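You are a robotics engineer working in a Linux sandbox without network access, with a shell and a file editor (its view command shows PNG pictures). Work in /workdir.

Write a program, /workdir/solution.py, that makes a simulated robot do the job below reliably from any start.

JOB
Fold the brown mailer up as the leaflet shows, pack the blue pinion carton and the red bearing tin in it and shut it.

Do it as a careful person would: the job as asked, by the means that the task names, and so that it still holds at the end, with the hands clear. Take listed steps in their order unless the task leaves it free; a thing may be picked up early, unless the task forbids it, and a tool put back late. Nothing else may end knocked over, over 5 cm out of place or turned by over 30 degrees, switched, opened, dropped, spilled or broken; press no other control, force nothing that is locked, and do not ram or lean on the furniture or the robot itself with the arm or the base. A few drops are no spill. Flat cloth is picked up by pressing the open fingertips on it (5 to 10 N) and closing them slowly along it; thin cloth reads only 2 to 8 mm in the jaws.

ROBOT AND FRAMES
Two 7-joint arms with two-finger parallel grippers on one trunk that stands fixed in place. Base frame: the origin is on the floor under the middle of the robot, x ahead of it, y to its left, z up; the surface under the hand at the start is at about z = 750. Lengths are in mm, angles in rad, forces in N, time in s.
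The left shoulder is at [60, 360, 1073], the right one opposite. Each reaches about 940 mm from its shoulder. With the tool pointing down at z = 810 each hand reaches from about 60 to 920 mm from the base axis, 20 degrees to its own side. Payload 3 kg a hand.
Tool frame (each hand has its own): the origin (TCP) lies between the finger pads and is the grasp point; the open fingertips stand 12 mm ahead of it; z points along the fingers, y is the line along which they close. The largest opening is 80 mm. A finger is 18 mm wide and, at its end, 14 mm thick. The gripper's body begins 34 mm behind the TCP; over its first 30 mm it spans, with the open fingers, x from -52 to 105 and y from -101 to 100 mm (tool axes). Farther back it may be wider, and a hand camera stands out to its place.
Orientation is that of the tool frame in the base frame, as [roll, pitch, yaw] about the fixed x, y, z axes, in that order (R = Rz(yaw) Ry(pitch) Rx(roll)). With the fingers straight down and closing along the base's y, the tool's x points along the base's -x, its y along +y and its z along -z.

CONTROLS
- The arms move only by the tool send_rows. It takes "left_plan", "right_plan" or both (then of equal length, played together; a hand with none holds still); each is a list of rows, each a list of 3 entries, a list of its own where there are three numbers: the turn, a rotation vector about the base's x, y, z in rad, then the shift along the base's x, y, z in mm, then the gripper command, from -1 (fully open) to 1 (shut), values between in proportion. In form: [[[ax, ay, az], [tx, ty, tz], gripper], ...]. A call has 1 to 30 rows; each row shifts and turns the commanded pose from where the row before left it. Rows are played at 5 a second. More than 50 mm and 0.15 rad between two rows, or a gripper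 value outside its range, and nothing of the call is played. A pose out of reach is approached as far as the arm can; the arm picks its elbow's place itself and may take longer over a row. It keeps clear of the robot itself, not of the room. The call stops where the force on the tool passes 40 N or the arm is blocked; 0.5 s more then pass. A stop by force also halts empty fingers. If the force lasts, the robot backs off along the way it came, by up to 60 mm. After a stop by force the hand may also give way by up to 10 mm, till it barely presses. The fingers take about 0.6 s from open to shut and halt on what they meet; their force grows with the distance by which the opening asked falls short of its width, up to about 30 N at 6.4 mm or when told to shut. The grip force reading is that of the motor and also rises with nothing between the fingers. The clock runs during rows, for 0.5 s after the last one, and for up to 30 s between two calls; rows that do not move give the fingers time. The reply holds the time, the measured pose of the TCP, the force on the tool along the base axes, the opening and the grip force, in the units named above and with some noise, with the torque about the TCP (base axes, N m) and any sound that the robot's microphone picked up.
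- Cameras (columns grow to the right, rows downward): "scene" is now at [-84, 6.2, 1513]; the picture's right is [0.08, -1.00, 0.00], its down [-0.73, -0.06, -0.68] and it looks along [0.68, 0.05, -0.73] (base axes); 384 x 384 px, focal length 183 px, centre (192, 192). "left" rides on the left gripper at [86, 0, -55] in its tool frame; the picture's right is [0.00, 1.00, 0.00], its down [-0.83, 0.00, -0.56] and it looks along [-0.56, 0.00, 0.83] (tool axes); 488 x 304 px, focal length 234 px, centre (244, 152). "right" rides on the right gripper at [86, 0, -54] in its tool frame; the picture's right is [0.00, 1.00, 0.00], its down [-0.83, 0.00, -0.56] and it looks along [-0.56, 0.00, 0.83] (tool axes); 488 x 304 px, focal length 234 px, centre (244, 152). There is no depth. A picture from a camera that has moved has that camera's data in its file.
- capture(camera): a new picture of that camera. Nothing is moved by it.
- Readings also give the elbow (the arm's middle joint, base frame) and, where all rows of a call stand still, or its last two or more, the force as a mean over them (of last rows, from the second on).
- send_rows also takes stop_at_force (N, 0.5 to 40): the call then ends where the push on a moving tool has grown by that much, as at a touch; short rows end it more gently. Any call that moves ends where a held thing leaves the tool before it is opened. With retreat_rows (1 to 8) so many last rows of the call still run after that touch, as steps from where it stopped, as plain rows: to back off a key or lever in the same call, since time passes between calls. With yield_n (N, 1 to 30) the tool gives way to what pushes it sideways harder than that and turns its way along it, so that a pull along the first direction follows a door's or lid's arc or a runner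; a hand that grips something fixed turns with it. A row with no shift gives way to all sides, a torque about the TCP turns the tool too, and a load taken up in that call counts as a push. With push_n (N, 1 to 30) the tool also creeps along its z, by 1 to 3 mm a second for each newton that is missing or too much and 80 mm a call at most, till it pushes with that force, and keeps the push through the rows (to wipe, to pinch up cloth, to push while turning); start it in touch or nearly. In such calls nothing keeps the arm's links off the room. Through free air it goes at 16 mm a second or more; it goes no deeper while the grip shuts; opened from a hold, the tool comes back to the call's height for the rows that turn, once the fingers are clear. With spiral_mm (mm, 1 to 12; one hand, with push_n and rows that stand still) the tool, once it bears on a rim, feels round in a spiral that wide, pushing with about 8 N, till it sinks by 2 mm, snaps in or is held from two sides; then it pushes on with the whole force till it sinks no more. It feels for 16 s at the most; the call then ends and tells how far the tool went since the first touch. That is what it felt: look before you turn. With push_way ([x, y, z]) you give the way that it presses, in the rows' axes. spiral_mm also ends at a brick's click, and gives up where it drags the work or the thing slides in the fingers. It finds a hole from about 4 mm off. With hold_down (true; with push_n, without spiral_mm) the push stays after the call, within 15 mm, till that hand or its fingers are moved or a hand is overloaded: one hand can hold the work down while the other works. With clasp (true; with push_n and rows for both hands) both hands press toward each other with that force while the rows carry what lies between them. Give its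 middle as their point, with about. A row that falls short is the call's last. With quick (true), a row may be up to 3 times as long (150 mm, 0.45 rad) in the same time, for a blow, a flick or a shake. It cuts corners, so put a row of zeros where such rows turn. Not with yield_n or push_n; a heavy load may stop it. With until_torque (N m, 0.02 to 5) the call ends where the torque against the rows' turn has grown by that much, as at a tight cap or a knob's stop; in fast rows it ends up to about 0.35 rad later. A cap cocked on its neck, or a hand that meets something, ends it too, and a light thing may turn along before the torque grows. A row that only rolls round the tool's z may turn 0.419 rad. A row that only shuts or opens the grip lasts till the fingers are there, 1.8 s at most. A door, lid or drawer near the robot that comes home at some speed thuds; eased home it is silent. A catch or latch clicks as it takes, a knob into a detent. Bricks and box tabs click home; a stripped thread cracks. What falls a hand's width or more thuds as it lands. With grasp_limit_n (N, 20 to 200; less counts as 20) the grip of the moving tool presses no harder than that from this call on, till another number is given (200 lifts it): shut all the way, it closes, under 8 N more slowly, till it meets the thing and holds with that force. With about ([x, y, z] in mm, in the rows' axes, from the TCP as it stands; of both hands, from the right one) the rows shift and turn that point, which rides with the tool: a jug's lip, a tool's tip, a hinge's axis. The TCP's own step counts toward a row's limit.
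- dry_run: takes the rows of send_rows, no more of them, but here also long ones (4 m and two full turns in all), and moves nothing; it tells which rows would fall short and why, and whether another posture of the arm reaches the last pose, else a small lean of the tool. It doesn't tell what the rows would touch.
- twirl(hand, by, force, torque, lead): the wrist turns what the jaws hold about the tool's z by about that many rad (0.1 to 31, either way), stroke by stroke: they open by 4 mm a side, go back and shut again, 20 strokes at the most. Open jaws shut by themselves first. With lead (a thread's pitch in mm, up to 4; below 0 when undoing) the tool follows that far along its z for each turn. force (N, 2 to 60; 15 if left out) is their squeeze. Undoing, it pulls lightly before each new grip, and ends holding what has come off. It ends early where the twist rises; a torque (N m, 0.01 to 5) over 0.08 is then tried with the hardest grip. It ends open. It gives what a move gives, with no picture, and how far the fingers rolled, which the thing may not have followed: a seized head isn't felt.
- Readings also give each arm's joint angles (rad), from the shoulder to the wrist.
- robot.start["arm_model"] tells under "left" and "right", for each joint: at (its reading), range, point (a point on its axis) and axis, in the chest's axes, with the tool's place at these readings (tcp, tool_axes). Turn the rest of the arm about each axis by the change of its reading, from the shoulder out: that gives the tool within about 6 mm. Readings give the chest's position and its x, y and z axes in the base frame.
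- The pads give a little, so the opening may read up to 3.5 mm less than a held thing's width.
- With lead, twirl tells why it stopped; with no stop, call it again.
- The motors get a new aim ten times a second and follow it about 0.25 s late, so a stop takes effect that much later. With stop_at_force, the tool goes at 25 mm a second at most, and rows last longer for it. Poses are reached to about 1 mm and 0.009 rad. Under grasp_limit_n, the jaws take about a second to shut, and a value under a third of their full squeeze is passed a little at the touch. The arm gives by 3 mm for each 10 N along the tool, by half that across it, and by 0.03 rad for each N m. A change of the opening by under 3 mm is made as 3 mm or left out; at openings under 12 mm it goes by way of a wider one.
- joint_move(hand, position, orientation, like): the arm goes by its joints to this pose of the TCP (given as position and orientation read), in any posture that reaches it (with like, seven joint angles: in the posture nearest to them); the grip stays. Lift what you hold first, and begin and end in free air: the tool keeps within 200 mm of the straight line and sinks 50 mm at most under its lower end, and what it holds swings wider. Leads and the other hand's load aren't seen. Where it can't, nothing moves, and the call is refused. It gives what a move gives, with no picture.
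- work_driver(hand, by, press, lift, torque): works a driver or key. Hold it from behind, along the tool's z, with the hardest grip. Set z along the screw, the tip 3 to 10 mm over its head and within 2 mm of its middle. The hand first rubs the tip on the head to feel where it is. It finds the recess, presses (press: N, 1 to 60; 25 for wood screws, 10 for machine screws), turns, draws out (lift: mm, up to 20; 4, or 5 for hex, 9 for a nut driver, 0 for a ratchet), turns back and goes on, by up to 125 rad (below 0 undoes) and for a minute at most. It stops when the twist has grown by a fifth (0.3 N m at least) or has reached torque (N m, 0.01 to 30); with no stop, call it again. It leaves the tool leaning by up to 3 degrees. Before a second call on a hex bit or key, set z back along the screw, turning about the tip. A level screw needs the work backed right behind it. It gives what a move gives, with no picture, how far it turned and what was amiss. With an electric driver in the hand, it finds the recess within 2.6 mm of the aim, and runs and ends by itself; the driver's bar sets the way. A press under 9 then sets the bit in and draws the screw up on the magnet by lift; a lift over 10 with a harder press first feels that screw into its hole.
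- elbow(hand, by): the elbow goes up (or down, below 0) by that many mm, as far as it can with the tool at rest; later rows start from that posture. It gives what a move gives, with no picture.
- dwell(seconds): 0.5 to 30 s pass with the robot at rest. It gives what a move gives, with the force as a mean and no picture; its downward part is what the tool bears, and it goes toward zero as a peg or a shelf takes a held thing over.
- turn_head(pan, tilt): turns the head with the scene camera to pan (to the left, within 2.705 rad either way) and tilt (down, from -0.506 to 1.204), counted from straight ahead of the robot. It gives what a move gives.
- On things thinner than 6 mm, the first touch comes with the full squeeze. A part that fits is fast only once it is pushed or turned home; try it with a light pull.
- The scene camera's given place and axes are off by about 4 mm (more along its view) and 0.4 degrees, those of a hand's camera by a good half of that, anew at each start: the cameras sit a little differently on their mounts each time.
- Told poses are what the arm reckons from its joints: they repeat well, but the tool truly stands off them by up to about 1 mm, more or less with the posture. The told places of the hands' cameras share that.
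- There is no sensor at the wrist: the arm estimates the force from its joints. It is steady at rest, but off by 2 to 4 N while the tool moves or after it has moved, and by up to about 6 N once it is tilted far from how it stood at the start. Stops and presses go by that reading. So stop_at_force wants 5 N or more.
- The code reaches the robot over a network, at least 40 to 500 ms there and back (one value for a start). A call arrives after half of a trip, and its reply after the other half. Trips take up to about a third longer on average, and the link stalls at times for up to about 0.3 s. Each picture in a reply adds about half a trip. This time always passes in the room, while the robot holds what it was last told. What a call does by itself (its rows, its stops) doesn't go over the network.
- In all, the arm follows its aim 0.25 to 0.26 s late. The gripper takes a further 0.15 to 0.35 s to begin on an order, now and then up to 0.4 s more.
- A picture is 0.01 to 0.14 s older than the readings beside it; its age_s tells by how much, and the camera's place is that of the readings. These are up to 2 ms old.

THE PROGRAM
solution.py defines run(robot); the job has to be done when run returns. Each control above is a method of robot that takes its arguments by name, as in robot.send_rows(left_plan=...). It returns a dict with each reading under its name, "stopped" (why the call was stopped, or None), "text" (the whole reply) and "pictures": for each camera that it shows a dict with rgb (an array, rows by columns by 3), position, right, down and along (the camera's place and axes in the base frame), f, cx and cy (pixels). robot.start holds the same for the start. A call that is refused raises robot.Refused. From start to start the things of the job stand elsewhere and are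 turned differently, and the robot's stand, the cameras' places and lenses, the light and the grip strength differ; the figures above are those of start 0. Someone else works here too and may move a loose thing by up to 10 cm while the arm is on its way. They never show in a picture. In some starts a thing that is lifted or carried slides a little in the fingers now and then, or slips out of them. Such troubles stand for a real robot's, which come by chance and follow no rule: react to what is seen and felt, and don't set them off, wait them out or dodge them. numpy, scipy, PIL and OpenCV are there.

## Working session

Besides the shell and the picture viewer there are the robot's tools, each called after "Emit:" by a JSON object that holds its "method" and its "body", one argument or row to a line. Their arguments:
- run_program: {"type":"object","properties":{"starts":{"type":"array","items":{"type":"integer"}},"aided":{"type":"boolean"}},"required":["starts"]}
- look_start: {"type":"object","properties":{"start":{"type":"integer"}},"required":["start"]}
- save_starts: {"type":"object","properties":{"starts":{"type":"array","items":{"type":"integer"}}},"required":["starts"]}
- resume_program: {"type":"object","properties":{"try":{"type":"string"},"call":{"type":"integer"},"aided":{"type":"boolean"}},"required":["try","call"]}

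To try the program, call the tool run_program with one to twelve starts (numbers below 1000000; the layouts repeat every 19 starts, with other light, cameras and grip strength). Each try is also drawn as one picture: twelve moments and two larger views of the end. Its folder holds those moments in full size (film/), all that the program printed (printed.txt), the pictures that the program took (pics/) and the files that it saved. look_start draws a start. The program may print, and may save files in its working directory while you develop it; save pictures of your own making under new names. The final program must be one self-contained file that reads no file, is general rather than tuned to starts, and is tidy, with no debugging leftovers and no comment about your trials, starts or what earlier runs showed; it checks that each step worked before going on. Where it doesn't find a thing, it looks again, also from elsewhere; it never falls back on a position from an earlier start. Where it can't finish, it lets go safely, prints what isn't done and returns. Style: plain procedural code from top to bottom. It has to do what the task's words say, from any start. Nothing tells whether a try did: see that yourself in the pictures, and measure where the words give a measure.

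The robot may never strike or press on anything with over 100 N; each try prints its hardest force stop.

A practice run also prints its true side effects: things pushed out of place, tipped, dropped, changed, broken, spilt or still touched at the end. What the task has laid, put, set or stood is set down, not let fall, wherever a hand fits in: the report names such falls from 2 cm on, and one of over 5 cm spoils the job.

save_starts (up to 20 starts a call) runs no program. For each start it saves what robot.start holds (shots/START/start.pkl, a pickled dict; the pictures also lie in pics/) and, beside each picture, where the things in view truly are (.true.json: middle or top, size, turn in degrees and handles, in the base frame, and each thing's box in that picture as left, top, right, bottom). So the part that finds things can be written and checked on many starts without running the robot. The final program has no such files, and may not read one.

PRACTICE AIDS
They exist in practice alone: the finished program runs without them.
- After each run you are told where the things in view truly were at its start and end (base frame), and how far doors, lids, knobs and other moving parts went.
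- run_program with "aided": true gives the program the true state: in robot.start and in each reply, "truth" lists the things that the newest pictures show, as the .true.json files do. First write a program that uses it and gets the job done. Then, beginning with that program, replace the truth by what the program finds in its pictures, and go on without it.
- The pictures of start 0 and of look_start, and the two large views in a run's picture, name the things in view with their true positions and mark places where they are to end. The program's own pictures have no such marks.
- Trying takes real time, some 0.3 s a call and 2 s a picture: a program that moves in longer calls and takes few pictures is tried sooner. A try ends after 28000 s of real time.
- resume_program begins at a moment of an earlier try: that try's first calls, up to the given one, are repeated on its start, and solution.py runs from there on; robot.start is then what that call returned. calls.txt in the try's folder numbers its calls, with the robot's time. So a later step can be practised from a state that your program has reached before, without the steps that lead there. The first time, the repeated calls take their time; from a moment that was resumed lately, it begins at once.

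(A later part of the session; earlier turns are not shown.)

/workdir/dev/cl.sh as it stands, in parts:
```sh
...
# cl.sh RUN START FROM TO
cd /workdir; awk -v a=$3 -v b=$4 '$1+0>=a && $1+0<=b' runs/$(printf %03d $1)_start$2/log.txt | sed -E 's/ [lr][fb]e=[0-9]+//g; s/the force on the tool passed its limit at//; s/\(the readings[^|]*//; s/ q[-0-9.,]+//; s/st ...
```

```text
truly, at the end (base frame, mm): brown mailer right wall top middle [475.0, -125.0, 812.0], turned to 91.3 degrees (shut 90.0, open 0.0); brown mailer left wall top middle [470.0, 35.0, 812.0], turned to 91.8 degrees (shut 90.0, open 0.0); brown mailer right outer wall middle [475.0, -128.0, 782.0], turned to 89.5 degrees (shut 90.0, open 0.0); brown mailer right lid wing middle [476.0, -116.0, 788.0], turned to 91.6 degrees (shut 90.0, open 0.0); brown mailer left outer wall middle [470.0, 39.0, 782.0], turned to 89.6 degrees (shut 90.0, open 0.0); brown mailer left lid wing middle [471.0, 26.0, 788.0], turned to 92.5 degrees (shut 90.0, open 0.0); brown mailer right inner wall middle [475.0, -121.0, 783.0], turned to 88.0 degrees (shut 90.0, open 0.0); brown mailer left inner wall middle [470.0, 32.0, 783.0], turned to 87.6 degrees (shut 90.0, open 0.0); brown mailer lid middle [473.0, -45.0, 810.0], turned to 91.5 degrees (shut 90.0, open 0.0); brown mailer back wall middle [523.0, -43.0, 782.0], turned to 91.1 degrees (shut 90.0, open 0.0); brown mailer front wall middle [420.0, -46.0, 782.0], turned to 89.3 degrees (shut 90.0, open 0.0); yellow club t-shirt middle [511.0, 412.0, 802.0], its own corners (two of the hem, then the upper outer ends) [[631.0, 433.0, 805.0], [628.0, 368.0, 800.0], [541.0, 342.0, 801.0], [545.0, 484.0, 803.0]], the middle of its top edge [636.0, 412.0, 799.0], 27% lying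 open; instruction sheet middle [385.0, -450.0, 750.0], its own corners [[273.0, -387.0, 750.0], [288.0, -535.0, 750.0], [497.0, -513.0, 750.0], [482.0, -365.0, 750.0]], 100% lying open; folded yellow club t-shirt middle [529.0, 411.0, 760.0], turned -91.0 degrees; mailer leaflet middle [877.0, 100.0, 883.0], turned -90.0 degrees; parts scale middle [665.0, -550.0, 759.0], turned -90.0 degrees
truly, parts that move: brown mailer left lid wing turns from 90 (shut) to 0 (open) degrees: 0 at the start, -1.3 to 162.6 on the way, 92.5 at the end; brown mailer left back ear turns from 90 (shut) to 0 (open) degrees: 0 at the start, 0 to 156.6 on the way, 89.4 at the end; brown mailer right inner wall turns from 90 (shut) to 0 (open) degrees: -0 at the start, -0 to 154.2 on the way, 88 at the end; brown mailer left inner wall turns from 90 (shut) to 0 (open) degrees: -0 at the start, -0.2 to 154.3 on the way, 87.6 at the end; brown mailer right wall top turns from 90 (shut) to 0 (open) degrees: -0 at the start, -0.1 to 94.1 on the way, 91.3 at the end; brown mailer right back ear turns from 90 (shut) to 0 (open) degrees: 0 at the start, 0 to 156.3 on the way, 89.4 at the end; brown mailer left outer wall turns from 90 (shut) to 0 (open) degrees: -0 at the start, -0 to 90.5 on the way, 89.6 at the end; brown mailer right lid wing turns from 90 (shut) to 0 (open) degrees: 0 at the start, -6.6 to 161.9 on the way, 91.6 at the end
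The mailer is folded, packed and shut.

start 102: the program ran to its end; ended at 937 s after 480 calls; force stops 1, the hardest at 40 N; side effects: none; picture: runs/049_start102/film.png
truly, at the start (base frame, mm): brown mailer middle [375.0, 25.0, 751.0], turned -73.0 degrees; blue pinion carton middle [540.0, 234.0, 759.0], turned -2.0 degrees; brown mailer inside top [378.0, 26.0, 753.0], turned -73.0 degrees; red bearing tin middle [524.0, -238.0, 758.0], turned -92.0 degrees; brown mailer right inner wall middle [426.0, -148.0, 751.0], turned to -0.0 degrees (shut 90.0, open 0.0); brown mailer right wall top middle [417.0, -117.0, 751.0], turned to -0.0 degrees (shut 90.0, open 0.0); brown mailer right back ear middle [481.0, -50.0, 751.0], turned to 0.0 degrees (shut 90.0, open 0.0); brown mailer right outer wall middle [407.0, -84.0, 751.0], turned to -0.0 degrees (shut 90.0, open 0.0); brown mailer right lid wing middle [557.0, -19.0, 751.0], turned to 0.0 degrees (shut 90.0, open 0.0); yellow club t-shirt middle [511.0, 412.0, 802.0], its own corners (two of the hem, then the upper outer ends) [[631.0, 433.0, 805.0], [628.0, 368.0, 800.0], [541.0, 341.0, 801.0], [545.0, 484.0, 803.0]], the middle of its top edge [636.0, 412.0, 799.0], 27% lying open; brown mailer right front ear middle [327.0, -96.0, 751.0], turned to -0.0 degrees (shut 90.0, open 0.0); folded yellow club t-shirt middle [529.0, 411.0, 760.0], turned -91.0 degrees; brown mailer left lid wing middle [503.0, 162.0, 751.0], turned to 0.0 degrees (shut 90.0, open 0.0); instruction sheet middle [385.0, -450.0, 750.0], its own corners [[273.0, -387.0, 750.0], [288.0, -535.0, 750.0], [497.0, -513.0, 750.0], [482.0, -366.0, 750.0]], 100% lying open; brown mailer tuck flap middle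 [604.0, 94.0, 751.0], turned to -0.0 degrees (shut 90.0, open 0.0); brown mailer back wall middle [453.0, 49.0, 751.0], turned to -0.0 degrees (shut 90.0, open 0.0)
truly, at the end (base frame, mm): brown mailer right wall top middle [472.0, -105.0, 812.0], turned to 91.7 degrees (shut 90.0, open 0.0); brown mailer left wall top middle [466.0, 55.0, 812.0], turned to 91.5 degrees (shut 90.0, open 0.0); brown mailer right outer wall middle [472.0, -109.0, 782.0], turned to 89.6 degrees (shut 90.0, open 0.0); brown mailer right lid wing middle [473.0, -96.0, 788.0], turned to 92.4 degrees (shut 90.0, open 0.0); brown mailer left outer wall middle [466.0, 58.0, 782.0], turned to 89.6 degrees (shut 90.0, open 0.0); brown mailer left lid wing middle [467.0, 46.0, 788.0], turned to 91.0 degrees (shut 90.0, open 0.0); brown mailer right inner wall middle [472.0, -102.0, 783.0], turned to 87.6 degrees (shut 90.0, open 0.0); brown mailer left inner wall middle [466.0, 51.0, 783.0], turned to 87.8 degrees (shut 90.0, open 0.0); brown mailer lid middle [469.0, -25.0, 810.0], turned to 91.5 degrees (shut 90.0, open 0.0); brown mailer back wall middle [520.0, -23.0, 782.0], turned to 91.1 degrees (shut 90.0, open 0.0); brown mailer front wall middle [417.0, -27.0, 782.0], turned to 89.2 degrees (shut 90.0, open 0.0); yellow club t-shirt middle [511.0, 412.0, 802.0], its own corners (two of the hem, then the upper outer ends) [[631.0, 433.0, 805.0], [628.0, 368.0, 800.0], [541.0, 341.0, 801.0], [545.0, 484.0, 803.0]], the middle of its top edge [636.0, 412.0, 799.0], 27% lying open; folded yellow club t-shirt middle [529.0, 411.0, 760.0], turned -91.0 degrees; instruction sheet middle [385.0, -450.0, 750.0], its own corners [[273.0, -387.0, 750.0], [288.0, -535.0, 750.0], [497.0, -513.0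, 750.0], [482.0, -366.0, 750.0]], 100% lying open; mailer leaflet middle [894.0, 122.0, 883.0], turned -101.0 degrees; parts scale middle [665.0, -550.0, 759.0], turned -90.0 degrees
truly, parts that move: brown mailer right inner wall turns from 90 (shut) to 0 (open) degrees: -0 at the start, -0 to 154.3 on the way, 87.6 at the end; brown mailer right wall top turns from 90 (shut) to 0 (open) degrees: -0 at the start, -0 to 94.1 on the way, 91.7 at the end; brown mailer right back ear turns from 90 (shut) to 0 (open) degrees: 0 at the start, 0 to 157.3 on the way, 89.5 at the end; brown mailer right outer wall turns from 90 (shut) to 0 (open) degrees: -0 at the start, -0 to 90.5 on the way, 89.6 at the end; brown mailer right lid wing turns from 90 (shut) to 0 (open) degrees: 0 at the start, -7.6 to 161.2 on the way, 92.4 at the end; brown mailer right front ear turns from 90 (shut) to 0 (open) degrees: -0 at the start, -0 to 150.5 on the way, 89.4 at the end; brown mailer left lid wing turns from 90 (shut) to 0 (open) degrees: 0 at the start, -1.4 to 158.4 on the way, 91 at the end; brown mailer tuck flap turns from 90 (shut) to 0 (open) degrees: -0 at the start, -7 to 113.8 on the way, 88.1 at the end
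The mailer is folded, packed and shut.

start 103: the program ran to its end; ended at 1007 s after 487 calls; force stops 4, the hardest at 42 N; side effects: none; picture: runs/049_start103/film.png
truly, at the start (base frame, mm): brown mailer middle [544.0, 1.0, 751.0], turned -70.0 degrees; blue pinion carton middle [703.0, 262.0, 759.0], turned 29.0 degrees; brown mailer inside top [548.0, 2.0, 753.0], turned -70.0 degrees; red bearing tin middle [700.0, -222.0, 758.0], turned -89.0 degrees; brown mailer left inner wall middle [483.0, 171.0, 751.0], turned to -0.0 degrees (shut 90.0, open 0.0); brown mailer left wall top middle [494.0, 140.0, 751.0], turned to -0.0 degrees (shut 90.0, open 0.0); brown mailer left outer wall middle [506.0, 108.0, 751.0], turned to -0.0 degrees (shut 90.0, open 0.0); brown mailer left back ear middle [586.0, 124.0, 751.0], turned to 0.0 degrees (shut 90.0, open 0.0); brown mailer left front ear middle [434.0, 70.0, 751.0], turned to -0.0 degrees (shut 90.0, open 0.0); brown mailer left lid wing middle [666.0, 144.0, 751.0], turned to 0.0 degrees (shut 90.0, open 0.0); brown mailer right front ear middle [503.0, -123.0, 751.0], turned to -0.0 degrees (shut 90.0, open 0.0); brown mailer right inner wall middle [605.0, -170.0, 751.0], turned to -0.0 degrees (shut 90.0, open 0.0); brown mailer right wall top middle [594.0, -139.0, 751.0], turned to -0.0 degrees (shut 90.0, open 0.0); brown mailer right outer wall middle [583.0, -107.0, 751.0], turned to -0.0 degrees (shut 90.0, open 0.0); yellow club t-shirt middle [661.0, 462.0, 802.0], its own corners (two of the hem, then the upper outer ends) [[781.0, 483.0, 805.0], [778.0, 418.0, 800.0], [691.0, 391.0, 801.0], [695.0, 534.0, 803.0]], the middle of its top edge [786.0, 462.0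, 799.0], 27% lying open; brown mailer back wall middle [622.0, 28.0, 751.0], turned to -0.0 degrees (shut 90.0, open 0.0)
truly, at the end (base frame, mm): brown mailer right wall top middle [503.0, -98.0, 812.0], turned to 91.2 degrees (shut 90.0, open 0.0); brown mailer left wall top middle [501.0, 63.0, 812.0], turned to 91.4 degrees (shut 90.0, open 0.0); brown mailer right outer wall middle [503.0, -101.0, 782.0], turned to 89.5 degrees (shut 90.0, open 0.0); brown mailer right lid wing middle [504.0, -89.0, 788.0], turned to 91.6 degrees (shut 90.0, open 0.0); brown mailer left outer wall middle [501.0, 66.0, 782.0], turned to 89.6 degrees (shut 90.0, open 0.0); brown mailer left lid wing middle [502.0, 53.0, 788.0], turned to 93.1 degrees (shut 90.0, open 0.0); brown mailer right inner wall middle [503.0, -94.0, 783.0], turned to 88.1 degrees (shut 90.0, open 0.0); brown mailer left inner wall middle [501.0, 59.0, 783.0], turned to 87.9 degrees (shut 90.0, open 0.0); brown mailer lid middle [502.0, -17.0, 810.0], turned to 91.4 degrees (shut 90.0, open 0.0); brown mailer back wall middle [553.0, -17.0, 782.0], turned to 91.2 degrees (shut 90.0, open 0.0); brown mailer front wall middle [450.0, -18.0, 782.0], turned to 89.2 degrees (shut 90.0, open 0.0); instruction sheet middle [535.0, -400.0, 750.0], its own corners [[423.0, -338.0, 750.0], [438.0, -485.0, 750.0], [647.0, -463.0, 750.0], [632.0, -316.0, 750.0]], 100% lying open; yellow club t-shirt middle [661.0, 462.0, 802.0], its own corners (two of the hem, then the upper outer ends) [[781.0, 483.0, 805.0], [778.0, 418.0, 800.0], [691.0, 391.0, 801.0], [695.0, 534.0, 803.0]], the middle of its top edge [786.0, 462.0, 799.0], 27% lying open; folded yellow club t-shirt middle [679.0, 461.0, 760.0], turned -91.0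 degrees
truly, parts that move: brown mailer left inner wall turns from 90 (shut) to 0 (open) degrees: -0 at the start, -0.1 to 154.2 on the way, 87.9 at the end; brown mailer left wall top turns from 90 (shut) to 0 (open) degrees: -0 at the start, -0.1 to 94.2 on the way, 91.4 at the end; brown mailer left outer wall turns from 90 (shut) to 0 (open) degrees: -0 at the start, -0.1 to 90.5 on the way, 89.6 at the end; brown mailer left back ear turns from 90 (shut) to 0 (open) degrees: 0 at the start, 0 to 156.5 on the way, 89.4 at the end; brown mailer left front ear turns from 90 (shut) to 0 (open) degrees: -0 at the start, -0 to 152.5 on the way, 89.4 at the end; brown mailer left lid wing turns from 90 (shut) to 0 (open) degrees: 0 at the start, -1.5 to 161.7 on the way, 93.1 at the end; brown mailer right front ear turns from 90 (shut) to 0 (open) degrees: -0 at the start, -0 to 152.7 on the way, 89.4 at the end; brown mailer right inner wall turns from 90 (shut) to 0 (open) degrees: -0 at the start, -0.1 to 154.3 on the way, 88.1 at the end
The mailer is folded, packed and shut.

start 104: the program ran to its end; ended at 852 s after 499 calls; force stops 1, the hardest at 40 N; side effects: none; picture: runs/049_start104/film.png
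truly, at the start (base frame, mm): brown mailer middle [551.0, 0.0, 751.0], turned -120.0 degrees; blue pinion carton middle [690.0, 213.0, 759.0], turned -29.0 degrees; brown mailer inside top [555.0, -2.0, 753.0], turned -120.0 degrees; red bearing tin middle [662.0, -241.0, 758.0], turned -94.0 degrees; yellow club t-shirt middle [611.0, 412.0, 802.0], its own corners (two of the hem, then the upper outer ends) [[731.0, 433.0, 805.0], [728.0, 368.0, 800.0], [641.0, 342.0, 801.0], [645.0, 484.0, 803.0]], the middle of its top edge [736.0, 412.0, 799.0], 27% lying open; brown mailer right inner wall middle [462.0, -157.0, 751.0], turned to -0.0 degrees (shut 90.0, open 0.0); brown mailer right wall top middle [478.0, -129.0, 751.0], turned to -0.0 degrees (shut 90.0, open 0.0); brown mailer right back ear middle [571.0, -129.0, 751.0], turned to 0.0 degrees (shut 90.0, open 0.0); brown mailer right outer wall middle [495.0, -99.0, 751.0], turned to -0.0 degrees (shut 90.0, open 0.0); brown mailer right lid wing middle [646.0, -162.0, 751.0], turned to 0.0 degrees (shut 90.0, open 0.0); folded yellow club t-shirt middle [629.0, 411.0, 760.0], turned -91.0 degrees; brown mailer left inner wall middle [640.0, 157.0, 751.0], turned to -0.0 degrees (shut 90.0, open 0.0); brown mailer right front ear middle [431.0, -50.0, 751.0], turned to -0.0 degrees (shut 90.0, open 0.0); brown mailer back wall middle [623.0, -41.0, 751.0], turned to -0.0 degrees (shut 90.0, open 0.0); brown mailer left wall top middle [624.0, 129.0, 751.0], turned to -0.0 degrees (shut 90.0, open 0.0); brown mailer left front ear middle [532.0, 129.0, 751.0], turned to -0.0 degrees (shut 90.0, open 0.0)
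truly, at the end (base frame, mm): brown mailer right wall top middle [506.0, -134.0, 812.0], turned to 91.7 degrees (shut 90.0, open 0.0); brown mailer left wall top middle [500.0, 27.0, 812.0], turned to 91.9 degrees (shut 90.0, open 0.0); brown mailer left outer wall middle [500.0, 30.0, 782.0], turned to 89.6 degrees (shut 90.0, open 0.0); brown mailer left lid wing middle [502.0, 18.0, 788.0], turned to 90.7 degrees (shut 90.0, open 0.0); brown mailer right outer wall middle [506.0, -137.0, 782.0], turned to 89.5 degrees (shut 90.0, open 0.0); brown mailer right lid wing middle [507.0, -124.0, 788.0], turned to 92.9 degrees (shut 90.0, open 0.0); brown mailer left inner wall middle [500.0, 23.0, 783.0], turned to 87.4 degrees (shut 90.0, open 0.0); brown mailer right inner wall middle [506.0, -130.0, 783.0], turned to 87.6 degrees (shut 90.0, open 0.0); brown mailer lid middle [503.0, -53.0, 810.0], turned to 91.5 degrees (shut 90.0, open 0.0); brown mailer back wall middle [554.0, -52.0, 782.0], turned to 91.1 degrees (shut 90.0, open 0.0); brown mailer front wall middle [451.0, -55.0, 782.0], turned to 89.3 degrees (shut 90.0, open 0.0); instruction sheet middle [485.0, -450.0, 750.0], its own corners [[373.0, -387.0, 750.0], [388.0, -535.0, 750.0], [597.0, -513.0, 750.0], [582.0, -365.0, 750.0]], 100% lying open; yellow club t-shirt middle [611.0, 412.0, 802.0], its own corners (two of the hem, then the upper outer ends) [[731.0, 433.0, 805.0], [728.0, 368.0, 800.0], [641.0, 342.0, 801.0], [645.0, 484.0, 803.0]], the middle of its top edge [736.0, 412.0, 799.0], 27% lying open; folded yellow club t-shirt middle [629.0, 411.0, 760.0], turned -91.0 degrees; mailer leaflet middle [957.0, 98.0, 883.0], turned -95.0 degrees
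truly, parts that move: brown mailer right inner wall turns from 90 (shut) to 0 (open) degrees: -0 at the start, -0 to 154.3 on the way, 87.6 at the end; brown mailer right wall top turns from 90 (shut) to 0 (open) degrees: -0 at the start, -0 to 94.2 on the way, 91.7 at the end; brown mailer right back ear turns from 90 (shut) to 0 (open) degrees: 0 at the start, 0 to 157.5 on the way, 89.4 at the end; brown mailer right outer wall turns from 90 (shut) to 0 (open) degrees: -0 at the start, -0 to 90.5 on the way, 89.5 at the end; brown mailer right lid wing turns from 90 (shut) to 0 (open) degrees: 0 at the start, -1.5 to 163.8 on the way, 92.9 at the end; brown mailer left inner wall turns from 90 (shut) to 0 (open) degrees: -0 at the start, -0 to 154.1 on the way, 87.4 at the end; brown mailer right front ear turns from 90 (shut) to 0 (open) degrees: -0 at the start, -0 to 152.4 on the way, 89.4 at the end; brown mailer back wall turns from 90 (shut) to 0 (open) degrees: -0 at the start, -0 to 130.5 on the way, 91.1 at the end
The mailer is folded, packed and shut.

start 105: the program ran to its end; ended at 819 s after 463 calls; force stops 1, the hardest at 40 N; side effects: none; picture: runs/049_start105/film.png
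truly, at the start (base frame, mm): brown mailer middle [470.0, 17.0, 751.0], turned -127.0 degrees; blue pinion carton middle [629.0, 260.0, 759.0], turned -10.0 degrees; brown mailer inside top [473.0, 14.0, 753.0], turned -127.0 degrees; red bearing tin middle [590.0, -218.0, 758.0], turned -90.0 degrees; brown mailer tuck flap middle [662.0, -126.0, 751.0], turned to -0.0 degrees (shut 90.0, open 0.0); brown mailer left front ear middle [466.0, 147.0, 751.0], turned to -0.0 degrees (shut 90.0, open 0.0); brown mailer right lid wing middle [544.0, -156.0, 751.0], turned to 0.0 degrees (shut 90.0, open 0.0); brown mailer lid middle [600.0, -80.0, 751.0], turned to -0.0 degrees (shut 90.0, open 0.0); brown mailer left inner wall middle [578.0, 162.0, 751.0], turned to -0.0 degrees (shut 90.0, open 0.0); brown mailer left wall top middle [558.0, 135.0, 751.0], turned to -0.0 degrees (shut 90.0, open 0.0); brown mailer left outer wall middle [538.0, 108.0, 751.0], turned to -0.0 degrees (shut 90.0, open 0.0); yellow club t-shirt middle [561.0, 462.0, 802.0], its own corners (two of the hem, then the upper outer ends) [[681.0, 483.0, 805.0], [678.0, 418.0, 800.0], [591.0, 391.0, 801.0], [595.0, 534.0, 803.0]], the middle of its top edge [686.0, 462.0, 799.0], 27% lying open; brown mailer left lid wing middle [657.0, -4.0, 751.0], turned to 0.0 degrees (shut 90.0, open 0.0); brown mailer front wall middle [404.0, 65.0, 751.0], turned to 0.0 degrees (shut 90.0, open 0.0); brown mailer back wall middle [536.0, -32.0, 751.0], turned to -0.0 degrees (shut 90.0, open 0.0); brown mailer right back ear middle [474.0, -114.0, 751.0], turned to 0.0 degrees (shut 90.0, open 0.0)
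truly, at the end (base frame, mm): brown mailer right wall top middle [477.0, -100.0, 812.0], turned to 91.9 degrees (shut 90.0, open 0.0); brown mailer left wall top middle [468.0, 60.0, 812.0], turned to 91.9 degrees (shut 90.0, open 0.0); brown mailer right outer wall middle [478.0, -103.0, 782.0], turned to 89.6 degrees (shut 90.0, open 0.0); brown mailer right lid wing middle [478.0, -90.0, 788.0], turned to 93.3 degrees (shut 90.0, open 0.0); brown mailer left outer wall middle [468.0, 63.0, 782.0], turned to 89.5 degrees (shut 90.0, open 0.0); brown mailer left lid wing middle [470.0, 52.0, 788.0], turned to 91.3 degrees (shut 90.0, open 0.0); brown mailer right inner wall middle [477.0, -96.0, 783.0], turned to 87.4 degrees (shut 90.0, open 0.0); brown mailer left inner wall middle [468.0, 56.0, 783.0], turned to 87.4 degrees (shut 90.0, open 0.0); brown mailer lid middle [473.0, -20.0, 810.0], turned to 91.5 degrees (shut 90.0, open 0.0); brown mailer back wall middle [524.0, -17.0, 782.0], turned to 91.1 degrees (shut 90.0, open 0.0); brown mailer front wall middle [421.0, -23.0, 782.0], turned to 89.2 degrees (shut 90.0, open 0.0); instruction sheet middle [435.0, -400.0, 750.0], its own corners [[323.0, -337.0, 750.0], [338.0, -485.0, 750.0], [547.0, -463.0, 750.0], [532.0, -316.0, 750.0]], 100% lying open; yellow club t-shirt middle [561.0, 462.0, 802.0], its own corners (two of the hem, then the upper outer ends) [[681.0, 483.0, 805.0], [678.0, 418.0, 800.0], [591.0, 391.0, 801.0], [595.0, 534.0, 803.0]], the middle of its top edge [686.0, 462.0, 799.0], 27% lying open; folded yellow club t-shirt middle [579.0, 461.0, 760.0], turned -91.0 degrees; parts scale middle [715.0, -500.0, 759.0], turned -90.0 degrees
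truly, parts that move: brown mailer tuck flap turns from 90 (shut) to 0 (open) degrees: -0 at the start, -7 to 109.9 on the way, 88.1 at the end; brown mailer left front ear turns from 90 (shut) to 0 (open) degrees: -0 at the start, -0 to 151.9 on the way, 89.4 at the end; brown mailer right lid wing turns from 90 (shut) to 0 (open) degrees: 0 at the start, -7 to 163.9 on the way, 93.3 at the end; brown mailer lid turns from 90 (shut) to 0 (open) degrees: -0 at the start, -84 to 91.5 on the way, 91.5 at the end; brown mailer left inner wall turns from 90 (shut) to 0 (open) degrees: -0 at the start, -0 to 154.2 on the way, 87.4 at the end; brown mailer left wall top turns from 90 (shut) to 0 (open) degrees: -0 at the start, -0 to 94.2 on the way, 91.9 at the end; brown mailer left outer wall turns from 90 (shut) to 0 (open) degrees: -0 at the start, -0 to 90.5 on the way, 89.5 at the end; brown mailer left lid wing turns from 90 (shut) to 0 (open) degrees: 0 at the start, -1.5 to 160.1 on the way, 91.3 at the end
The mailer is folded, packed and shut.

start 106: the program ran to its end; ended at 843 s after 468 calls; force stops 1, the hardest at 40 N; side effects: none; picture: runs/049_start106/film.png
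truly, at the start (base frame, mm): brown mailer middle [567.0, -16.0, 751.0], turned -76.0 degrees; blue pinion carton middle [675.0, 227.0, 759.0], turned -23.0 degrees; brown mailer inside top [571.0, -15.0, 753.0], turned -76.0 degrees; red bearing tin middle [709.0, -241.0, 758.0], turned -68.0 degrees; brown mailer left inner wall middle [522.0, 159.0, 751.0], turned to -0.0 degrees (shut 90.0, open 0.0); brown mailer left wall top middle [530.0, 127.0, 751.0], turned to -0.0 degrees (shut 90.0, open 0.0); brown mailer left back ear middle [619.0, 103.0, 751.0], turned to 0.0 degrees (shut 90.0, open 0.0); brown mailer left outer wall middle [538.0, 94.0, 751.0], turned to -0.0 degrees (shut 90.0, open 0.0); brown mailer left lid wing middle [701.0, 115.0, 751.0], turned to 0.0 degrees (shut 90.0, open 0.0); brown mailer left front ear middle [463.0, 63.0, 751.0], turned to -0.0 degrees (shut 90.0, open 0.0); yellow club t-shirt middle [661.0, 412.0, 802.0], its own corners (two of the hem, then the upper outer ends) [[781.0, 433.0, 805.0], [778.0, 368.0, 800.0], [691.0, 341.0, 801.0], [695.0, 484.0, 803.0]], the middle of its top edge [786.0, 412.0, 799.0], 27% lying open; brown mailer back wall middle [646.0, 4.0, 751.0], turned to -0.0 degrees (shut 90.0, open 0.0); brown mailer right inner wall middle [612.0, -191.0, 751.0], turned to -0.0 degrees (shut 90.0, open 0.0); folded yellow club t-shirt middle [681.0, 419.0, 781.0], turned -89.0 degrees; brown mailer lid middle [724.0, 24.0, 751.0], turned to -0.0 degrees (shut 90.0, open 0.0); brown mailer right wall top middle [603.0, -159.0, 751.0], turned to -0.0 degrees (shut 90.0, open 0.0)
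truly, at the end (base frame, mm): brown mailer right wall top middle [499.0, -123.0, 812.0], turned to 91.7 degrees (shut 90.0, open 0.0); brown mailer left wall top middle [502.0, 37.0, 812.0], turned to 91.8 degrees (shut 90.0, open 0.0); brown mailer right lid wing middle [501.0, -115.0, 788.0], turned to 90.8 degrees (shut 90.0, open 0.0); brown mailer right outer wall middle [499.0, -127.0, 782.0], turned to 89.6 degrees (shut 90.0, open 0.0); brown mailer left outer wall middle [503.0, 40.0, 782.0], turned to 89.6 degrees (shut 90.0, open 0.0); brown mailer left lid wing middle [504.0, 29.0, 788.0], turned to 90.2 degrees (shut 90.0, open 0.0); brown mailer right inner wall middle [499.0, -119.0, 783.0], turned to 87.6 degrees (shut 90.0, open 0.0); brown mailer left inner wall middle [502.0, 33.0, 783.0], turned to 87.5 degrees (shut 90.0, open 0.0); brown mailer lid middle [501.0, -43.0, 810.0], turned to 91.4 degrees (shut 90.0, open 0.0); brown mailer back wall middle [552.0, -44.0, 782.0], turned to 91.2 degrees (shut 90.0, open 0.0); brown mailer front wall middle [449.0, -42.0, 782.0], turned to 89.2 degrees (shut 90.0, open 0.0); instruction sheet middle [535.0, -450.0, 750.0], its own corners [[423.0, -388.0, 750.0], [438.0, -535.0, 750.0], [647.0, -513.0, 750.0], [632.0, -366.0, 750.0]], 100% lying open; yellow club t-shirt middle [661.0, 412.0, 802.0], its own corners (two of the hem, then the upper outer ends) [[781.0, 433.0, 805.0], [778.0, 368.0, 800.0], [691.0, 341.0, 801.0], [695.0, 484.0, 803.0]], the middle of its top edge [786.0, 412.0, 799.0], 27% lying open; folded yellow club t-shirt middle [679.0, 411.0, 760.0], turned -91.0 degrees
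truly, parts that move: brown mailer left inner wall turns from 90 (shut) to 0 (open) degrees: -0 at the start, -0 to 154.3 on the way, 87.5 at the end; brown mailer left wall top turns from 90 (shut) to 0 (open) degrees: -0 at the start, -0 to 94.1 on the way, 91.8 at the end; brown mailer left back ear turns from 90 (shut) to 0 (open) degrees: 0 at the start, 0 to 158 on the way, 89.5 at the end; brown mailer left outer wall turns from 90 (shut) to 0 (open) degrees: -0 at the start, -0.1 to 90.5 on the way, 89.6 at the end; brown mailer left lid wing turns from 90 (shut) to 0 (open) degrees: 0 at the start, -1 to 158.2 on the way, 90.2 at the end; brown mailer left front ear turns from 90 (shut) to 0 (open) degrees: -0 at the start, -0 to 151.3 on the way, 89.4 at the end; brown mailer back wall turns from 90 (shut) to 0 (open) degrees: -0 at the start, -0 to 131.8 on the way, 91.2 at the end; brown mailer right inner wall turns from 90 (shut) to 0 (open) degrees: -0 at the start, -0 to 154.2 on the way, 87.6 at the end
The mailer is folded, packed and shut.

start 107: the program ran to its end; ended at 859 s after 461 calls; force stops 1, the hardest at 40 N; side effects: none; picture: runs/049_start107/film.png
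truly, at the start (base frame, mm): brown mailer middle [439.0, -45.0, 751.0], turned -79.0 degrees; blue pinion carton middle [525.0, 243.0, 759.0], turned -1.0 degrees; brown mailer inside top [443.0, -44.0, 753.0], turned -79.0 degrees; red bearing tin middle [568.0, -238.0, 758.0], turned -78.0 degrees; brown mailer left inner wall middle [404.0, 133.0, 751.0], turned to -0.0 degrees (shut 90.0, open 0.0); brown mailer right inner wall middle [473.0, -222.0, 751.0], turned to -0.0 degrees (shut 90.0, open 0.0); brown mailer left back ear middle [498.0, 71.0, 751.0], turned to 0.0 degrees (shut 90.0, open 0.0); brown mailer right wall top middle [467.0, -190.0, 751.0], turned to -0.0 degrees (shut 90.0, open 0.0); brown mailer left wall top middle [411.0, 100.0, 751.0], turned to -0.0 degrees (shut 90.0, open 0.0); brown mailer right outer wall middle [461.0, -157.0, 751.0], turned to -0.0 degrees (shut 90.0, open 0.0); brown mailer left lid wing middle [580.0, 79.0, 751.0], turned to 0.0 degrees (shut 90.0, open 0.0); brown mailer left outer wall middle [417.0, 67.0, 751.0], turned to -0.0 degrees (shut 90.0, open 0.0); yellow club t-shirt middle [511.0, 412.0, 802.0], its own corners (two of the hem, then the upper outer ends) [[631.0, 433.0, 805.0], [628.0, 368.0, 800.0], [541.0, 341.0, 801.0], [545.0, 484.0, 803.0]], the middle of its top edge [636.0, 412.0, 799.0], 27% lying open; brown mailer right front ear middle [379.0, -161.0, 751.0], turned to -0.0 degrees (shut 90.0, open 0.0); brown mailer right back ear middle [538.0, -130.0, 751.0], turned to 0.0 degrees (shut 90.0, open 0.0); folded yellow club t-shirt middle [531.0, 419.0, 781.0], turned -89.0 degrees
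truly, at the end (base frame, mm): brown mailer right wall top middle [473.0, -114.0, 812.0], turned to 92.2 degrees (shut 90.0, open 0.0); brown mailer left wall top middle [466.0, 46.0, 812.0], turned to 91.8 degrees (shut 90.0, open 0.0); brown mailer right outer wall middle [473.0, -118.0, 782.0], turned to 89.6 degrees (shut 90.0, open 0.0); brown mailer right lid wing middle [474.0, -105.0, 788.0], turned to 91.7 degrees (shut 90.0, open 0.0); brown mailer left lid wing middle [468.0, 38.0, 788.0], turned to 89.9 degrees (shut 90.0, open 0.0); brown mailer left outer wall middle [466.0, 49.0, 782.0], turned to 89.6 degrees (shut 90.0, open 0.0); brown mailer right inner wall middle [473.0, -110.0, 783.0], turned to 87.1 degrees (shut 90.0, open 0.0); brown mailer left inner wall middle [466.0, 42.0, 783.0], turned to 87.6 degrees (shut 90.0, open 0.0); brown mailer lid middle [470.0, -34.0, 810.0], turned to 91.5 degrees (shut 90.0, open 0.0); brown mailer back wall middle [520.0, -32.0, 782.0], turned to 91.1 degrees (shut 90.0, open 0.0); brown mailer front wall middle [418.0, -36.0, 782.0], turned to 89.3 degrees (shut 90.0, open 0.0); yellow club t-shirt middle [511.0, 412.0, 802.0], its own corners (two of the hem, then the upper outer ends) [[631.0, 433.0, 805.0], [628.0, 368.0, 800.0], [541.0, 341.0, 801.0], [545.0, 484.0, 803.0]], the middle of its top edge [636.0, 412.0, 799.0], 27% lying open; instruction sheet middle [385.0, -450.0, 750.0], its own corners [[273.0, -387.0, 750.0], [288.0, -535.0, 750.0], [497.0, -513.0, 750.0], [482.0, -366.0, 750.0]], 100% lying open; folded yellow club t-shirt middle [529.0, 411.0, 760.0], turned -91.0 degrees; mailer leaflet middle [874.0, 95.0, 883.0], turned -90.0 degrees; parts scale middle [665.0, -550.0, 759.0],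 turned -90.0 degrees
truly, parts that move: brown mailer left inner wall turns from 90 (shut) to 0 (open) degrees: -0 at the start, -0 to 154.2 on the way, 87.6 at the end; brown mailer right inner wall turns from 90 (shut) to 0 (open) degrees: -0 at the start, -0 to 154.3 on the way, 87.1 at the end; brown mailer left back ear turns from 90 (shut) to 0 (open) degrees: 0 at the start, 0 to 159.5 on the way, 89.5 at the end; brown mailer right wall top turns from 90 (shut) to 0 (open) degrees: -0 at the start, -0 to 94.4 on the way, 92.2 at the end; brown mailer left wall top turns from 90 (shut) to 0 (open) degrees: -0 at the start, -0 to 94 on the way, 91.8 at the end; brown mailer right outer wall turns from 90 (shut) to 0 (open) degrees: -0 at the start, -0.1 to 90.5 on the way, 89.6 at the end; brown mailer left lid wing turns from 90 (shut) to 0 (open) degrees: 0 at the start, -1.5 to 157.3 on the way, 89.9 at the end; brown mailer left outer wall turns from 90 (shut) to 0 (open) degrees: -0 at the start, -0.1 to 90.5 on the way, 89.6 at the end
The mailer is folded, packed and shut.

start 108: the program ran to its end; ended at 996 s after 472 calls; force stops 3, the hardest at 40 N; side effects: none; picture: runs/049_start108/film.png
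truly, at the start (base frame, mm): brown mailer middle [474.0, -69.0, 751.0], turned -83.0 degrees; blue pinion carton middle [568.0, 216.0, 759.0], turned -15.0 degrees; brown mailer inside top [478.0, -68.0, 753.0], turned -83.0 degrees; red bearing tin middle [614.0, -249.0, 758.0], turned -67.0 degrees; brown mailer right inner wall middle [497.0, -248.0, 751.0], turned to -0.0 degrees (shut 90.0, open 0.0); brown mailer right wall top middle [492.0, -216.0, 751.0], turned to -0.0 degrees (shut 90.0, open 0.0); brown mailer right outer wall middle [488.0, -182.0, 751.0], turned to -0.0 degrees (shut 90.0, open 0.0); brown mailer right back ear middle [567.0, -160.0, 751.0], turned to 0.0 degrees (shut 90.0, open 0.0); brown mailer right front ear middle [407.0, -181.0, 751.0], turned to -0.0 degrees (shut 90.0, open 0.0); brown mailer left inner wall middle [451.0, 110.0, 751.0], turned to -0.0 degrees (shut 90.0, open 0.0); brown mailer right lid wing middle [647.0, -142.0, 751.0], turned to 0.0 degrees (shut 90.0, open 0.0); brown mailer left wall top middle [455.0, 78.0, 751.0], turned to -0.0 degrees (shut 90.0, open 0.0); brown mailer left back ear middle [541.0, 43.0, 751.0], turned to 0.0 degrees (shut 90.0, open 0.0); brown mailer left outer wall middle [459.0, 44.0, 751.0], turned to -0.0 degrees (shut 90.0, open 0.0); brown mailer left lid wing middle [623.0, 45.0, 751.0], turned to 0.0 degrees (shut 90.0, open 0.0); brown mailer back wall middle [555.0, -59.0, 751.0], turned to -0.0 degrees (shut 90.0, open 0.0)
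truly, at the end (base frame, mm): brown mailer left wall top middle [474.0, 26.0, 812.0], turned to 91.5 degrees (shut 90.0, open 0.0); brown mailer right wall top middle [477.0, -135.0, 812.0], turned to 91.1 degrees (shut 90.0, open 0.0); brown mailer left outer wall middle [474.0, 29.0, 782.0], turned to 89.5 degrees (shut 90.0, open 0.0); brown mailer right outer wall middle [477.0, -138.0, 782.0], turned to 89.5 degrees (shut 90.0, open 0.0); brown mailer left lid wing middle [475.0, 16.0, 788.0], turned to 93.1 degrees (shut 90.0, open 0.0); brown mailer right lid wing middle [478.0, -125.0, 788.0], turned to 94.0 degrees (shut 90.0, open 0.0); brown mailer left inner wall middle [474.0, 22.0, 783.0], turned to 87.9 degrees (shut 90.0, open 0.0); brown mailer right inner wall middle [477.0, -131.0, 783.0], turned to 88.2 degrees (shut 90.0, open 0.0); brown mailer lid middle [476.0, -54.0, 810.0], turned to 91.5 degrees (shut 90.0, open 0.0); brown mailer back wall middle [526.0, -53.0, 782.0], turned to 91.1 degrees (shut 90.0, open 0.0); brown mailer front wall middle [423.0, -55.0, 782.0], turned to 89.3 degrees (shut 90.0, open 0.0); instruction sheet middle [435.0, -450.0, 750.0], its own corners [[323.0, -387.0, 750.0], [338.0, -535.0, 750.0], [547.0, -513.0, 750.0], [532.0, -366.0, 750.0]], 100% lying open; yellow club t-shirt middle [561.0, 412.0, 802.0], its own corners (two of the hem, then the upper outer ends) [[681.0, 433.0, 805.0], [678.0, 368.0, 800.0], [591.0, 341.0, 801.0], [595.0, 484.0, 803.0]], the middle of its top edge [686.0, 412.0, 799.0], 27% lying open; folded yellow club t-shirt middle [579.0, 411.0, 760.0], turned -91.0 degrees; parts scale middle [715.0, -550.0, 759.0], turned -90.0 degrees
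truly, parts that move: brown mailer right inner wall turns from 90 (shut) to 0 (open) degrees: -0 at the start, -0.1 to 154.2 on the way, 88.2 at the end; brown mailer right wall top turns from 90 (shut) to 0 (open) degrees: -0 at the start, -0.1 to 94.3 on the way, 91.1 at the end; brown mailer right outer wall turns from 90 (shut) to 0 (open) degrees: -0 at the start, -0.1 to 90.5 on the way, 89.5 at the end; brown mailer right back ear turns from 90 (shut) to 0 (open) degrees: 0 at the start, 0 to 155.7 on the way, 89.4 at the end; brown mailer right front ear turns from 90 (shut) to 0 (open) degrees: -0 at the start, -0 to 153.3 on the way, 89.4 at the end; brown mailer left inner wall turns from 90 (shut) to 0 (open) degrees: -0 at the start, -0 to 154.3 on the way, 87.9 at the end; brown mailer right lid wing turns from 90 (shut) to 0 (open) degrees: 0 at the start, -5.2 to 163.4 on the way, 94 at the end; brown mailer left wall top turns from 90 (shut) to 0 (open) degrees: -0 at the start, -0 to 94.2 on the way, 91.5 at the end
The mailer is folded, packed and shut.
```

```bash
cd /workdir; grep -n "^== 1[01]" runs/049_start96/log.txt; awk '/^== 11/{f=1} f' runs/049_start96/log.txt | sed -E 's/ [lr][fb]e=[0-9+-]+//g; s/ [lr][OTI]=[0-9+-]+//g; s/ q[-0-9.,]+//' | cut -c1-150 | head -62
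```

```text
387:== 10 folding the lid's flaps call 393 t=688
453:== 11 shutting the lid call 458 t=809
490:== 11 shutting the lid call 492 t=871
523:== 11 shutting the lid call 523 t=926
== 11 shutting the lid call 458 t=809
459 shut_lid.J t=812 l p[  0. 134. 130.] F[ 0. -1.  1.] g80 | F=90 B=90 L=-9 t=49 lw=90 rw=94 | [-1. -1.  1.] y-1 t0
460 shut_lid t=814 l p[ -0. 134. 130.] F[ 0. -0.  1.] g0 | F=90 B=90 L=-9 t=49 lw=90 rw=94 | [-1. -1.  1.] y-1 t0
461 shut_lid t=816 l p[-1. 94. 74.] F[0. 0. 2.] g0 | F=90 B=90 L=-9 t=49 lw=90 rw=94 | [-1. -1.  1.] y-1 t0
462 shut_lid t=818 l p[ 0. 94. 69.] F[-1.  1. 13.] g0 | F=90 B=90 L=-9 t=49 lw=90 rw=94 | [-1. -1.  1.] y-1 t0
463 shut_lid.J t=820 r p[ 97. -15. 277.] F[-1.  0.  2.] g80 H13 | F=90 B=90 L=-9 t=49 lw=90 rw=94 | [-1. -1.  1.] y-1 t0
464 shut_lid t=821 r p[ 96. -15. 227.] F[-0.  2.  1.] g80 H13 | F=90 B=90 L=-9 t=49 lw=90 rw=94 | [-1. -1.  1.] y-1 t0
465 shut_lid t=825 r p[ 22. -15. 172.] F[-1. -1.  3.] g80 H12 | F=90 B=90 L=20 t=84 lw=90 rw=94 | [-1. -1.  1.] y-1 t0
466 shut_lid t=828 r p[  2. -14. 126.] F[-2. -1.  3.] g80 H12 | F=90 B=90 L=47 t=111 lw=90 rw=94 | [-1. -1.  1.] y-1 t0
467 SHIFT shut_lid blue pinion carton [507.  93. 762.] [524.  93. 762.] 0
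467 SHIFT shut_lid red bearing tin [509.  38. 761.] [529.  38. 761.] 0
467 SHIFT shut_lid brown mailer [502.  66. 751.] [521.  65. 751.] 0
467 shut_lid t=829 r p[ -1. -15. 119.] F[-0. -1.  2.] g80 H1 STOP stopped in row 4 (left hand): the force on the tool passed its limit at 40 N (the re
468 shut_lid t=830 l p[ 1. 94. 68.] F[-2.  2.  9.] g0 | F=90 L=46 t=90 lw=90 rw=94 | [18. -3.  1.] y1 t0
469 shut_lid t=832 r p[ -5. -14. 104.] F[-1. -0.  3.] g80 H9 | F=90 L=53 t=92 lw=90 rw=94 | [18. -3.  1.] y1 t0
470 shut_lid t=833 r p[ -8. -14.  93.] F[-0.  1.  0.] g80 H9 | F=90 L=57 t=91 lw=90 rw=94 | [19. -3.  1.] y1 t0
471 shut_lid t=837 r p[-23. -14.  88.] F[ 1. -0.  2.] g49 H8 | F=90 L=73 t=71 lw=90 rw=94 | [18. -3.  1.] y0 t0
472 shut_lid t=840 r p[-38. -13.  84.] F[ 1. -1.  2.] g80 H7 | F=90 L=73 t=57 lw=90 rw=94 | [18. -4.  1.] y0 t0
473 shut_lid t=844 r p[-42. -13.  67.] F[-1. -2. 16.] g80 H6 | F=91 L=86 t=40 lw=90 rw=94 | [18. -4.  1.] y0 t0
474 shut_lid t=846 r p[-43. -14. 141.] F[-0. -1.  1.] g80 H5 | F=91 B=91 L=48 t=45 lw=90 rw=94 | [18. -4.  1.] y0 t0
475 release t=847 l p[-0. 93. 77.] F[ 1. -0.  1.] g0 | F=91 B=91 L=48 t=45 lw=90 rw=94 | [17. -4.  1.] y0 t0
476 release t=848 l p[  0.  93. 177.] F[ 1. -1.  1.] g0 | F=91 L=48 t=45 lw=90 rw=94 | [17. -4.  1.] y0 t0
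477 shut_lid.J t=851 l p[ 20. 160. 200.] F[-0. -1. -1.] g0 | F=91 L=48 t=45 lw=90 rw=94 | [17. -4.  1.] y0 t0
478 shut_lid t=853 l p[ 20. 160. 200.] F[-0. -1.  0.] g80 | F=91 L=48 t=45 lw=90 rw=94 | [17. -4.  1.] y0 t0
479 shut_lid.J t=855 r p[  20. -160.  200.] F[ 1. -0.  2.] g80 | L=48 t=45 lw=90 rw=94 | [17. -4.  1.] y0 t0
481 LOOK shut_lid lr 0.4s d(0.4 0.8 -0.1)n10 F=91-0 B=91-0 L=48+1 t=45-0 lw=90-1 rw=94-1 moved 18.2
STUCK the lid does not stay shut with its tuck inside
482 let_go t=857 l p[  4. 163. 200.] F[-1. -0. -1.] g80 | F=91 B=91 L=48 t=45 lw=90 rw=94 | [-1. -1.  1.] y-0 t0
483 let_go t=859 r p[   1. -157.  200.] F[ 1. -1.  2.] g80 | F=91 B=91 L=48 t=45 lw=90 rw=94 | [-1. -1.  1.] y-0 t0
484 let_go t=860 l p[  4. 163. 240.] F[-0. -1. -1.] g80 ELBOW415 | F=91 B=91 L=48 t=45 lw=90 rw=94 | [-1. -1.  1.] y-0 t0
485 let_go.E t=861 l p[  4. 163. 240.] F[ 0. -1. -1.] g80 ELBOW415 | F=91 B=91 L=48 t=45 lw=90 rw=94 | [-1. -1.  1.] y-0 t0 1
486 let_go t=862 l p[  4. 163. 240.] F[ 0. -1. -1.] g80 ELBOW415 | F=91 B=91 L=48 t=45 lw=90 rw=94 | [-1. -1.  1.] y-0 t0
487 let_go t=864 r p[   1. -158.  240.] F[1. 1. 1.] g80 ELBOW415 | F=91 B=91 L=48 t=45 lw=90 rw=94 | [-1. -1.  1.] y-0 t0
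488 let_go t=865 r p[   1. -157.  240.] F[1. 1. 1.] g80 ELBOW415 | F=91 B=91 L=48 t=45 lw=90 rw=94 | [-1. -1.  1.] y-0 t0
489 take_stock.J t=868 l p[-43. 226. 270.] F[-0. -1. -1.] g80 | F=91 B=91 L=48 t=45 lw=90 rw=94 | [-1. -1.  1.] y-0 t0
490 take_stock.J t=871 r p[ -63. -353.  270.] F[ 2. -1.  1.] g80 | F=91 B=91 L=48 t=45 lw=90 rw=94 | [-1. -1.  1.] y-0 t0
492 LOOK take_stock lr 0.6s d(1.0 1.0 0.0)n9 F=91-0 B=91-0 L=48+1 t=45-1 lw=90-2 rw=94-3 moved 0.6
== 11 shutting the lid call 492 t=871
493 shut_lid.J t=874 l p[  0. 134. 131.] F[0. 1. 1.] g80 | F=91 B=91 L=48 t=45 lw=90 rw=94 | [-1. -1.  1.] y-0 t0
494 shut_lid t=876 l p[ -0. 134. 131.] F[0. 1. 1.] g0 | F=91 B=91 L=48 t=45 lw=90 rw=94 | [-1. -1.  1.] y-0 t0
495 shut_lid t=878 l p[-1. 94. 74.] F[1. 0. 3.] g0 | F=91 B=91 L=48 t=45 lw=90 rw=94 | [-1. -1.  1.] y-0 t0
496 shut_lid t=880 l p[ 0. 94. 69.] F[-2.  1. 14.] g0 | F=91 B=91 L=48 t=45 lw=90 rw=94 | [-1. -1.  1.] y-0 t0
497 shut_lid.J t=884 r p[-17. -15. 212.] F[0. 0. 2.] g80 H11 | F=91 B=91 L=48 t=45 lw=90 rw=94 | [-1. -1.  1.] y-0 t0
498 shut_lid t=885 r p[-17. -15. 162.] F[-2. -1.  3.] g80 H10 | F=91 B=91 L=48 t=45 lw=90 rw=94 | [-1. -1.  1.] y-0 t0
499 shut_lid t=887 r p[-11. -15. 132.] F[-3. -0.  4.] g80 H10 | F=91 B=90 L=53 t=77 lw=90 rw=94 | [-0. -1.  1.] y-0 t0
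500 SHIFT shut_lid blue pinion carton [523.  91. 762.] [529.  90. 762.] 0
500 shut_lid t=889 r p[  1. -15. 123.] F[-3. -3.  5.] g80 H8 | F=91 B=88 L=57 t=89 lw=90 rw=94 | [ 8. -3.  1.] y5 t0
501 shut_lid t=891 r p[ -5. -15. 104.] F[-4. -2.  3.] g80 H8 | F=91 B=89 L=69 t=87 lw=90 rw=94 | [ 9. -3.  1.] y5 t0
502 shut_lid t=892 r p[ -8. -15.  92.] F[-3. -2.  1.] g80 H8 | F=91 B=89 L=75 t=83 lw=90 rw=94 | [ 9. -3.  1.] y6 t0
503 SHIFT shut_lid blue pinion carton [530.  90. 762.] [535.  90. 762.] 0
503 shut_lid t=896 r p[-23. -14.  88.] F[ 0. -0.  0.] g48 H8 | F=91 B=90 L=76 t=69 lw=90 rw=94 | [16. -3.  1.] y10 t0
504 shut_lid t=900 r p[-38. -13.  84.] F[-1. -2.  3.] g78 H7 | F=91 B=91 L=74 t=57 lw=90 rw=94 | [16. -3.  1.] y10 t0
505 shut_lid t=904 r p[-42. -13.  67.] F[ 1. -3. 18.] g80 H7 | F=91 B=91 L=86 t=39 lw=90 rw=94 | [16. -3.  1.] y10 t0
506 shut_lid t=905 r p[-43. -14. 140.] F[-1.  1.  1.] g80 H6 | F=91 B=91 L=51 t=49 lw=90 rw=94 | [16. -3.  1.] y10 t0
507 release t=906 l p[-0. 93. 77.] F[-1.  0. -0.] g0 | F=91 B=91 L=51 t=49 lw=90 rw=94 | [16. -4.  1.] y10 t0
508 release t=908 l p[ -1.  94. 177.] F[ 0.  0. -0.] g0 | F=91 B=91 L=51 t=49 lw=90 rw=94 | [16. -4.  1.] y10 t0
509 shut_lid.J t=910 l p[ 20. 159. 200.] F[-1. -1. -0.] g0 | F=91 B=91 L=51 t=49 lw=90 rw=94 | [16. -4.  1.] y10 t0
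510 shut_lid t=912 l p[ 20. 160. 200.] F[-1. -1. -0.] g80 | F=91 B=91 L=51 t=49 lw=90 rw=94 | [16. -4.  1.] y10 t0
511 shut_lid.J t=913 r p[  20. -160.  200.] F[2. 2. 0.] g80 | F=91 B=91 L=51 t=49 lw=90 rw=94 | [16. -4.  1.] y10 t0
513 LOOK shut_lid lr 0.5s d(0.8 1.6 -0.1)n9 F=91-0 B=91-0 L=51+1 t=49-1 lw=90-1 rw=94-2 moved 26.4
STUCK the lid does not stay shut with its tuck inside
514 let_go t=916 l p[ 32. 160. 200.] F[-1. -0. -0.] g80 | F=91 B=91 L=51 t=49 lw=90 rw=94 | [-1. -1.  1.] y-0 t0
```

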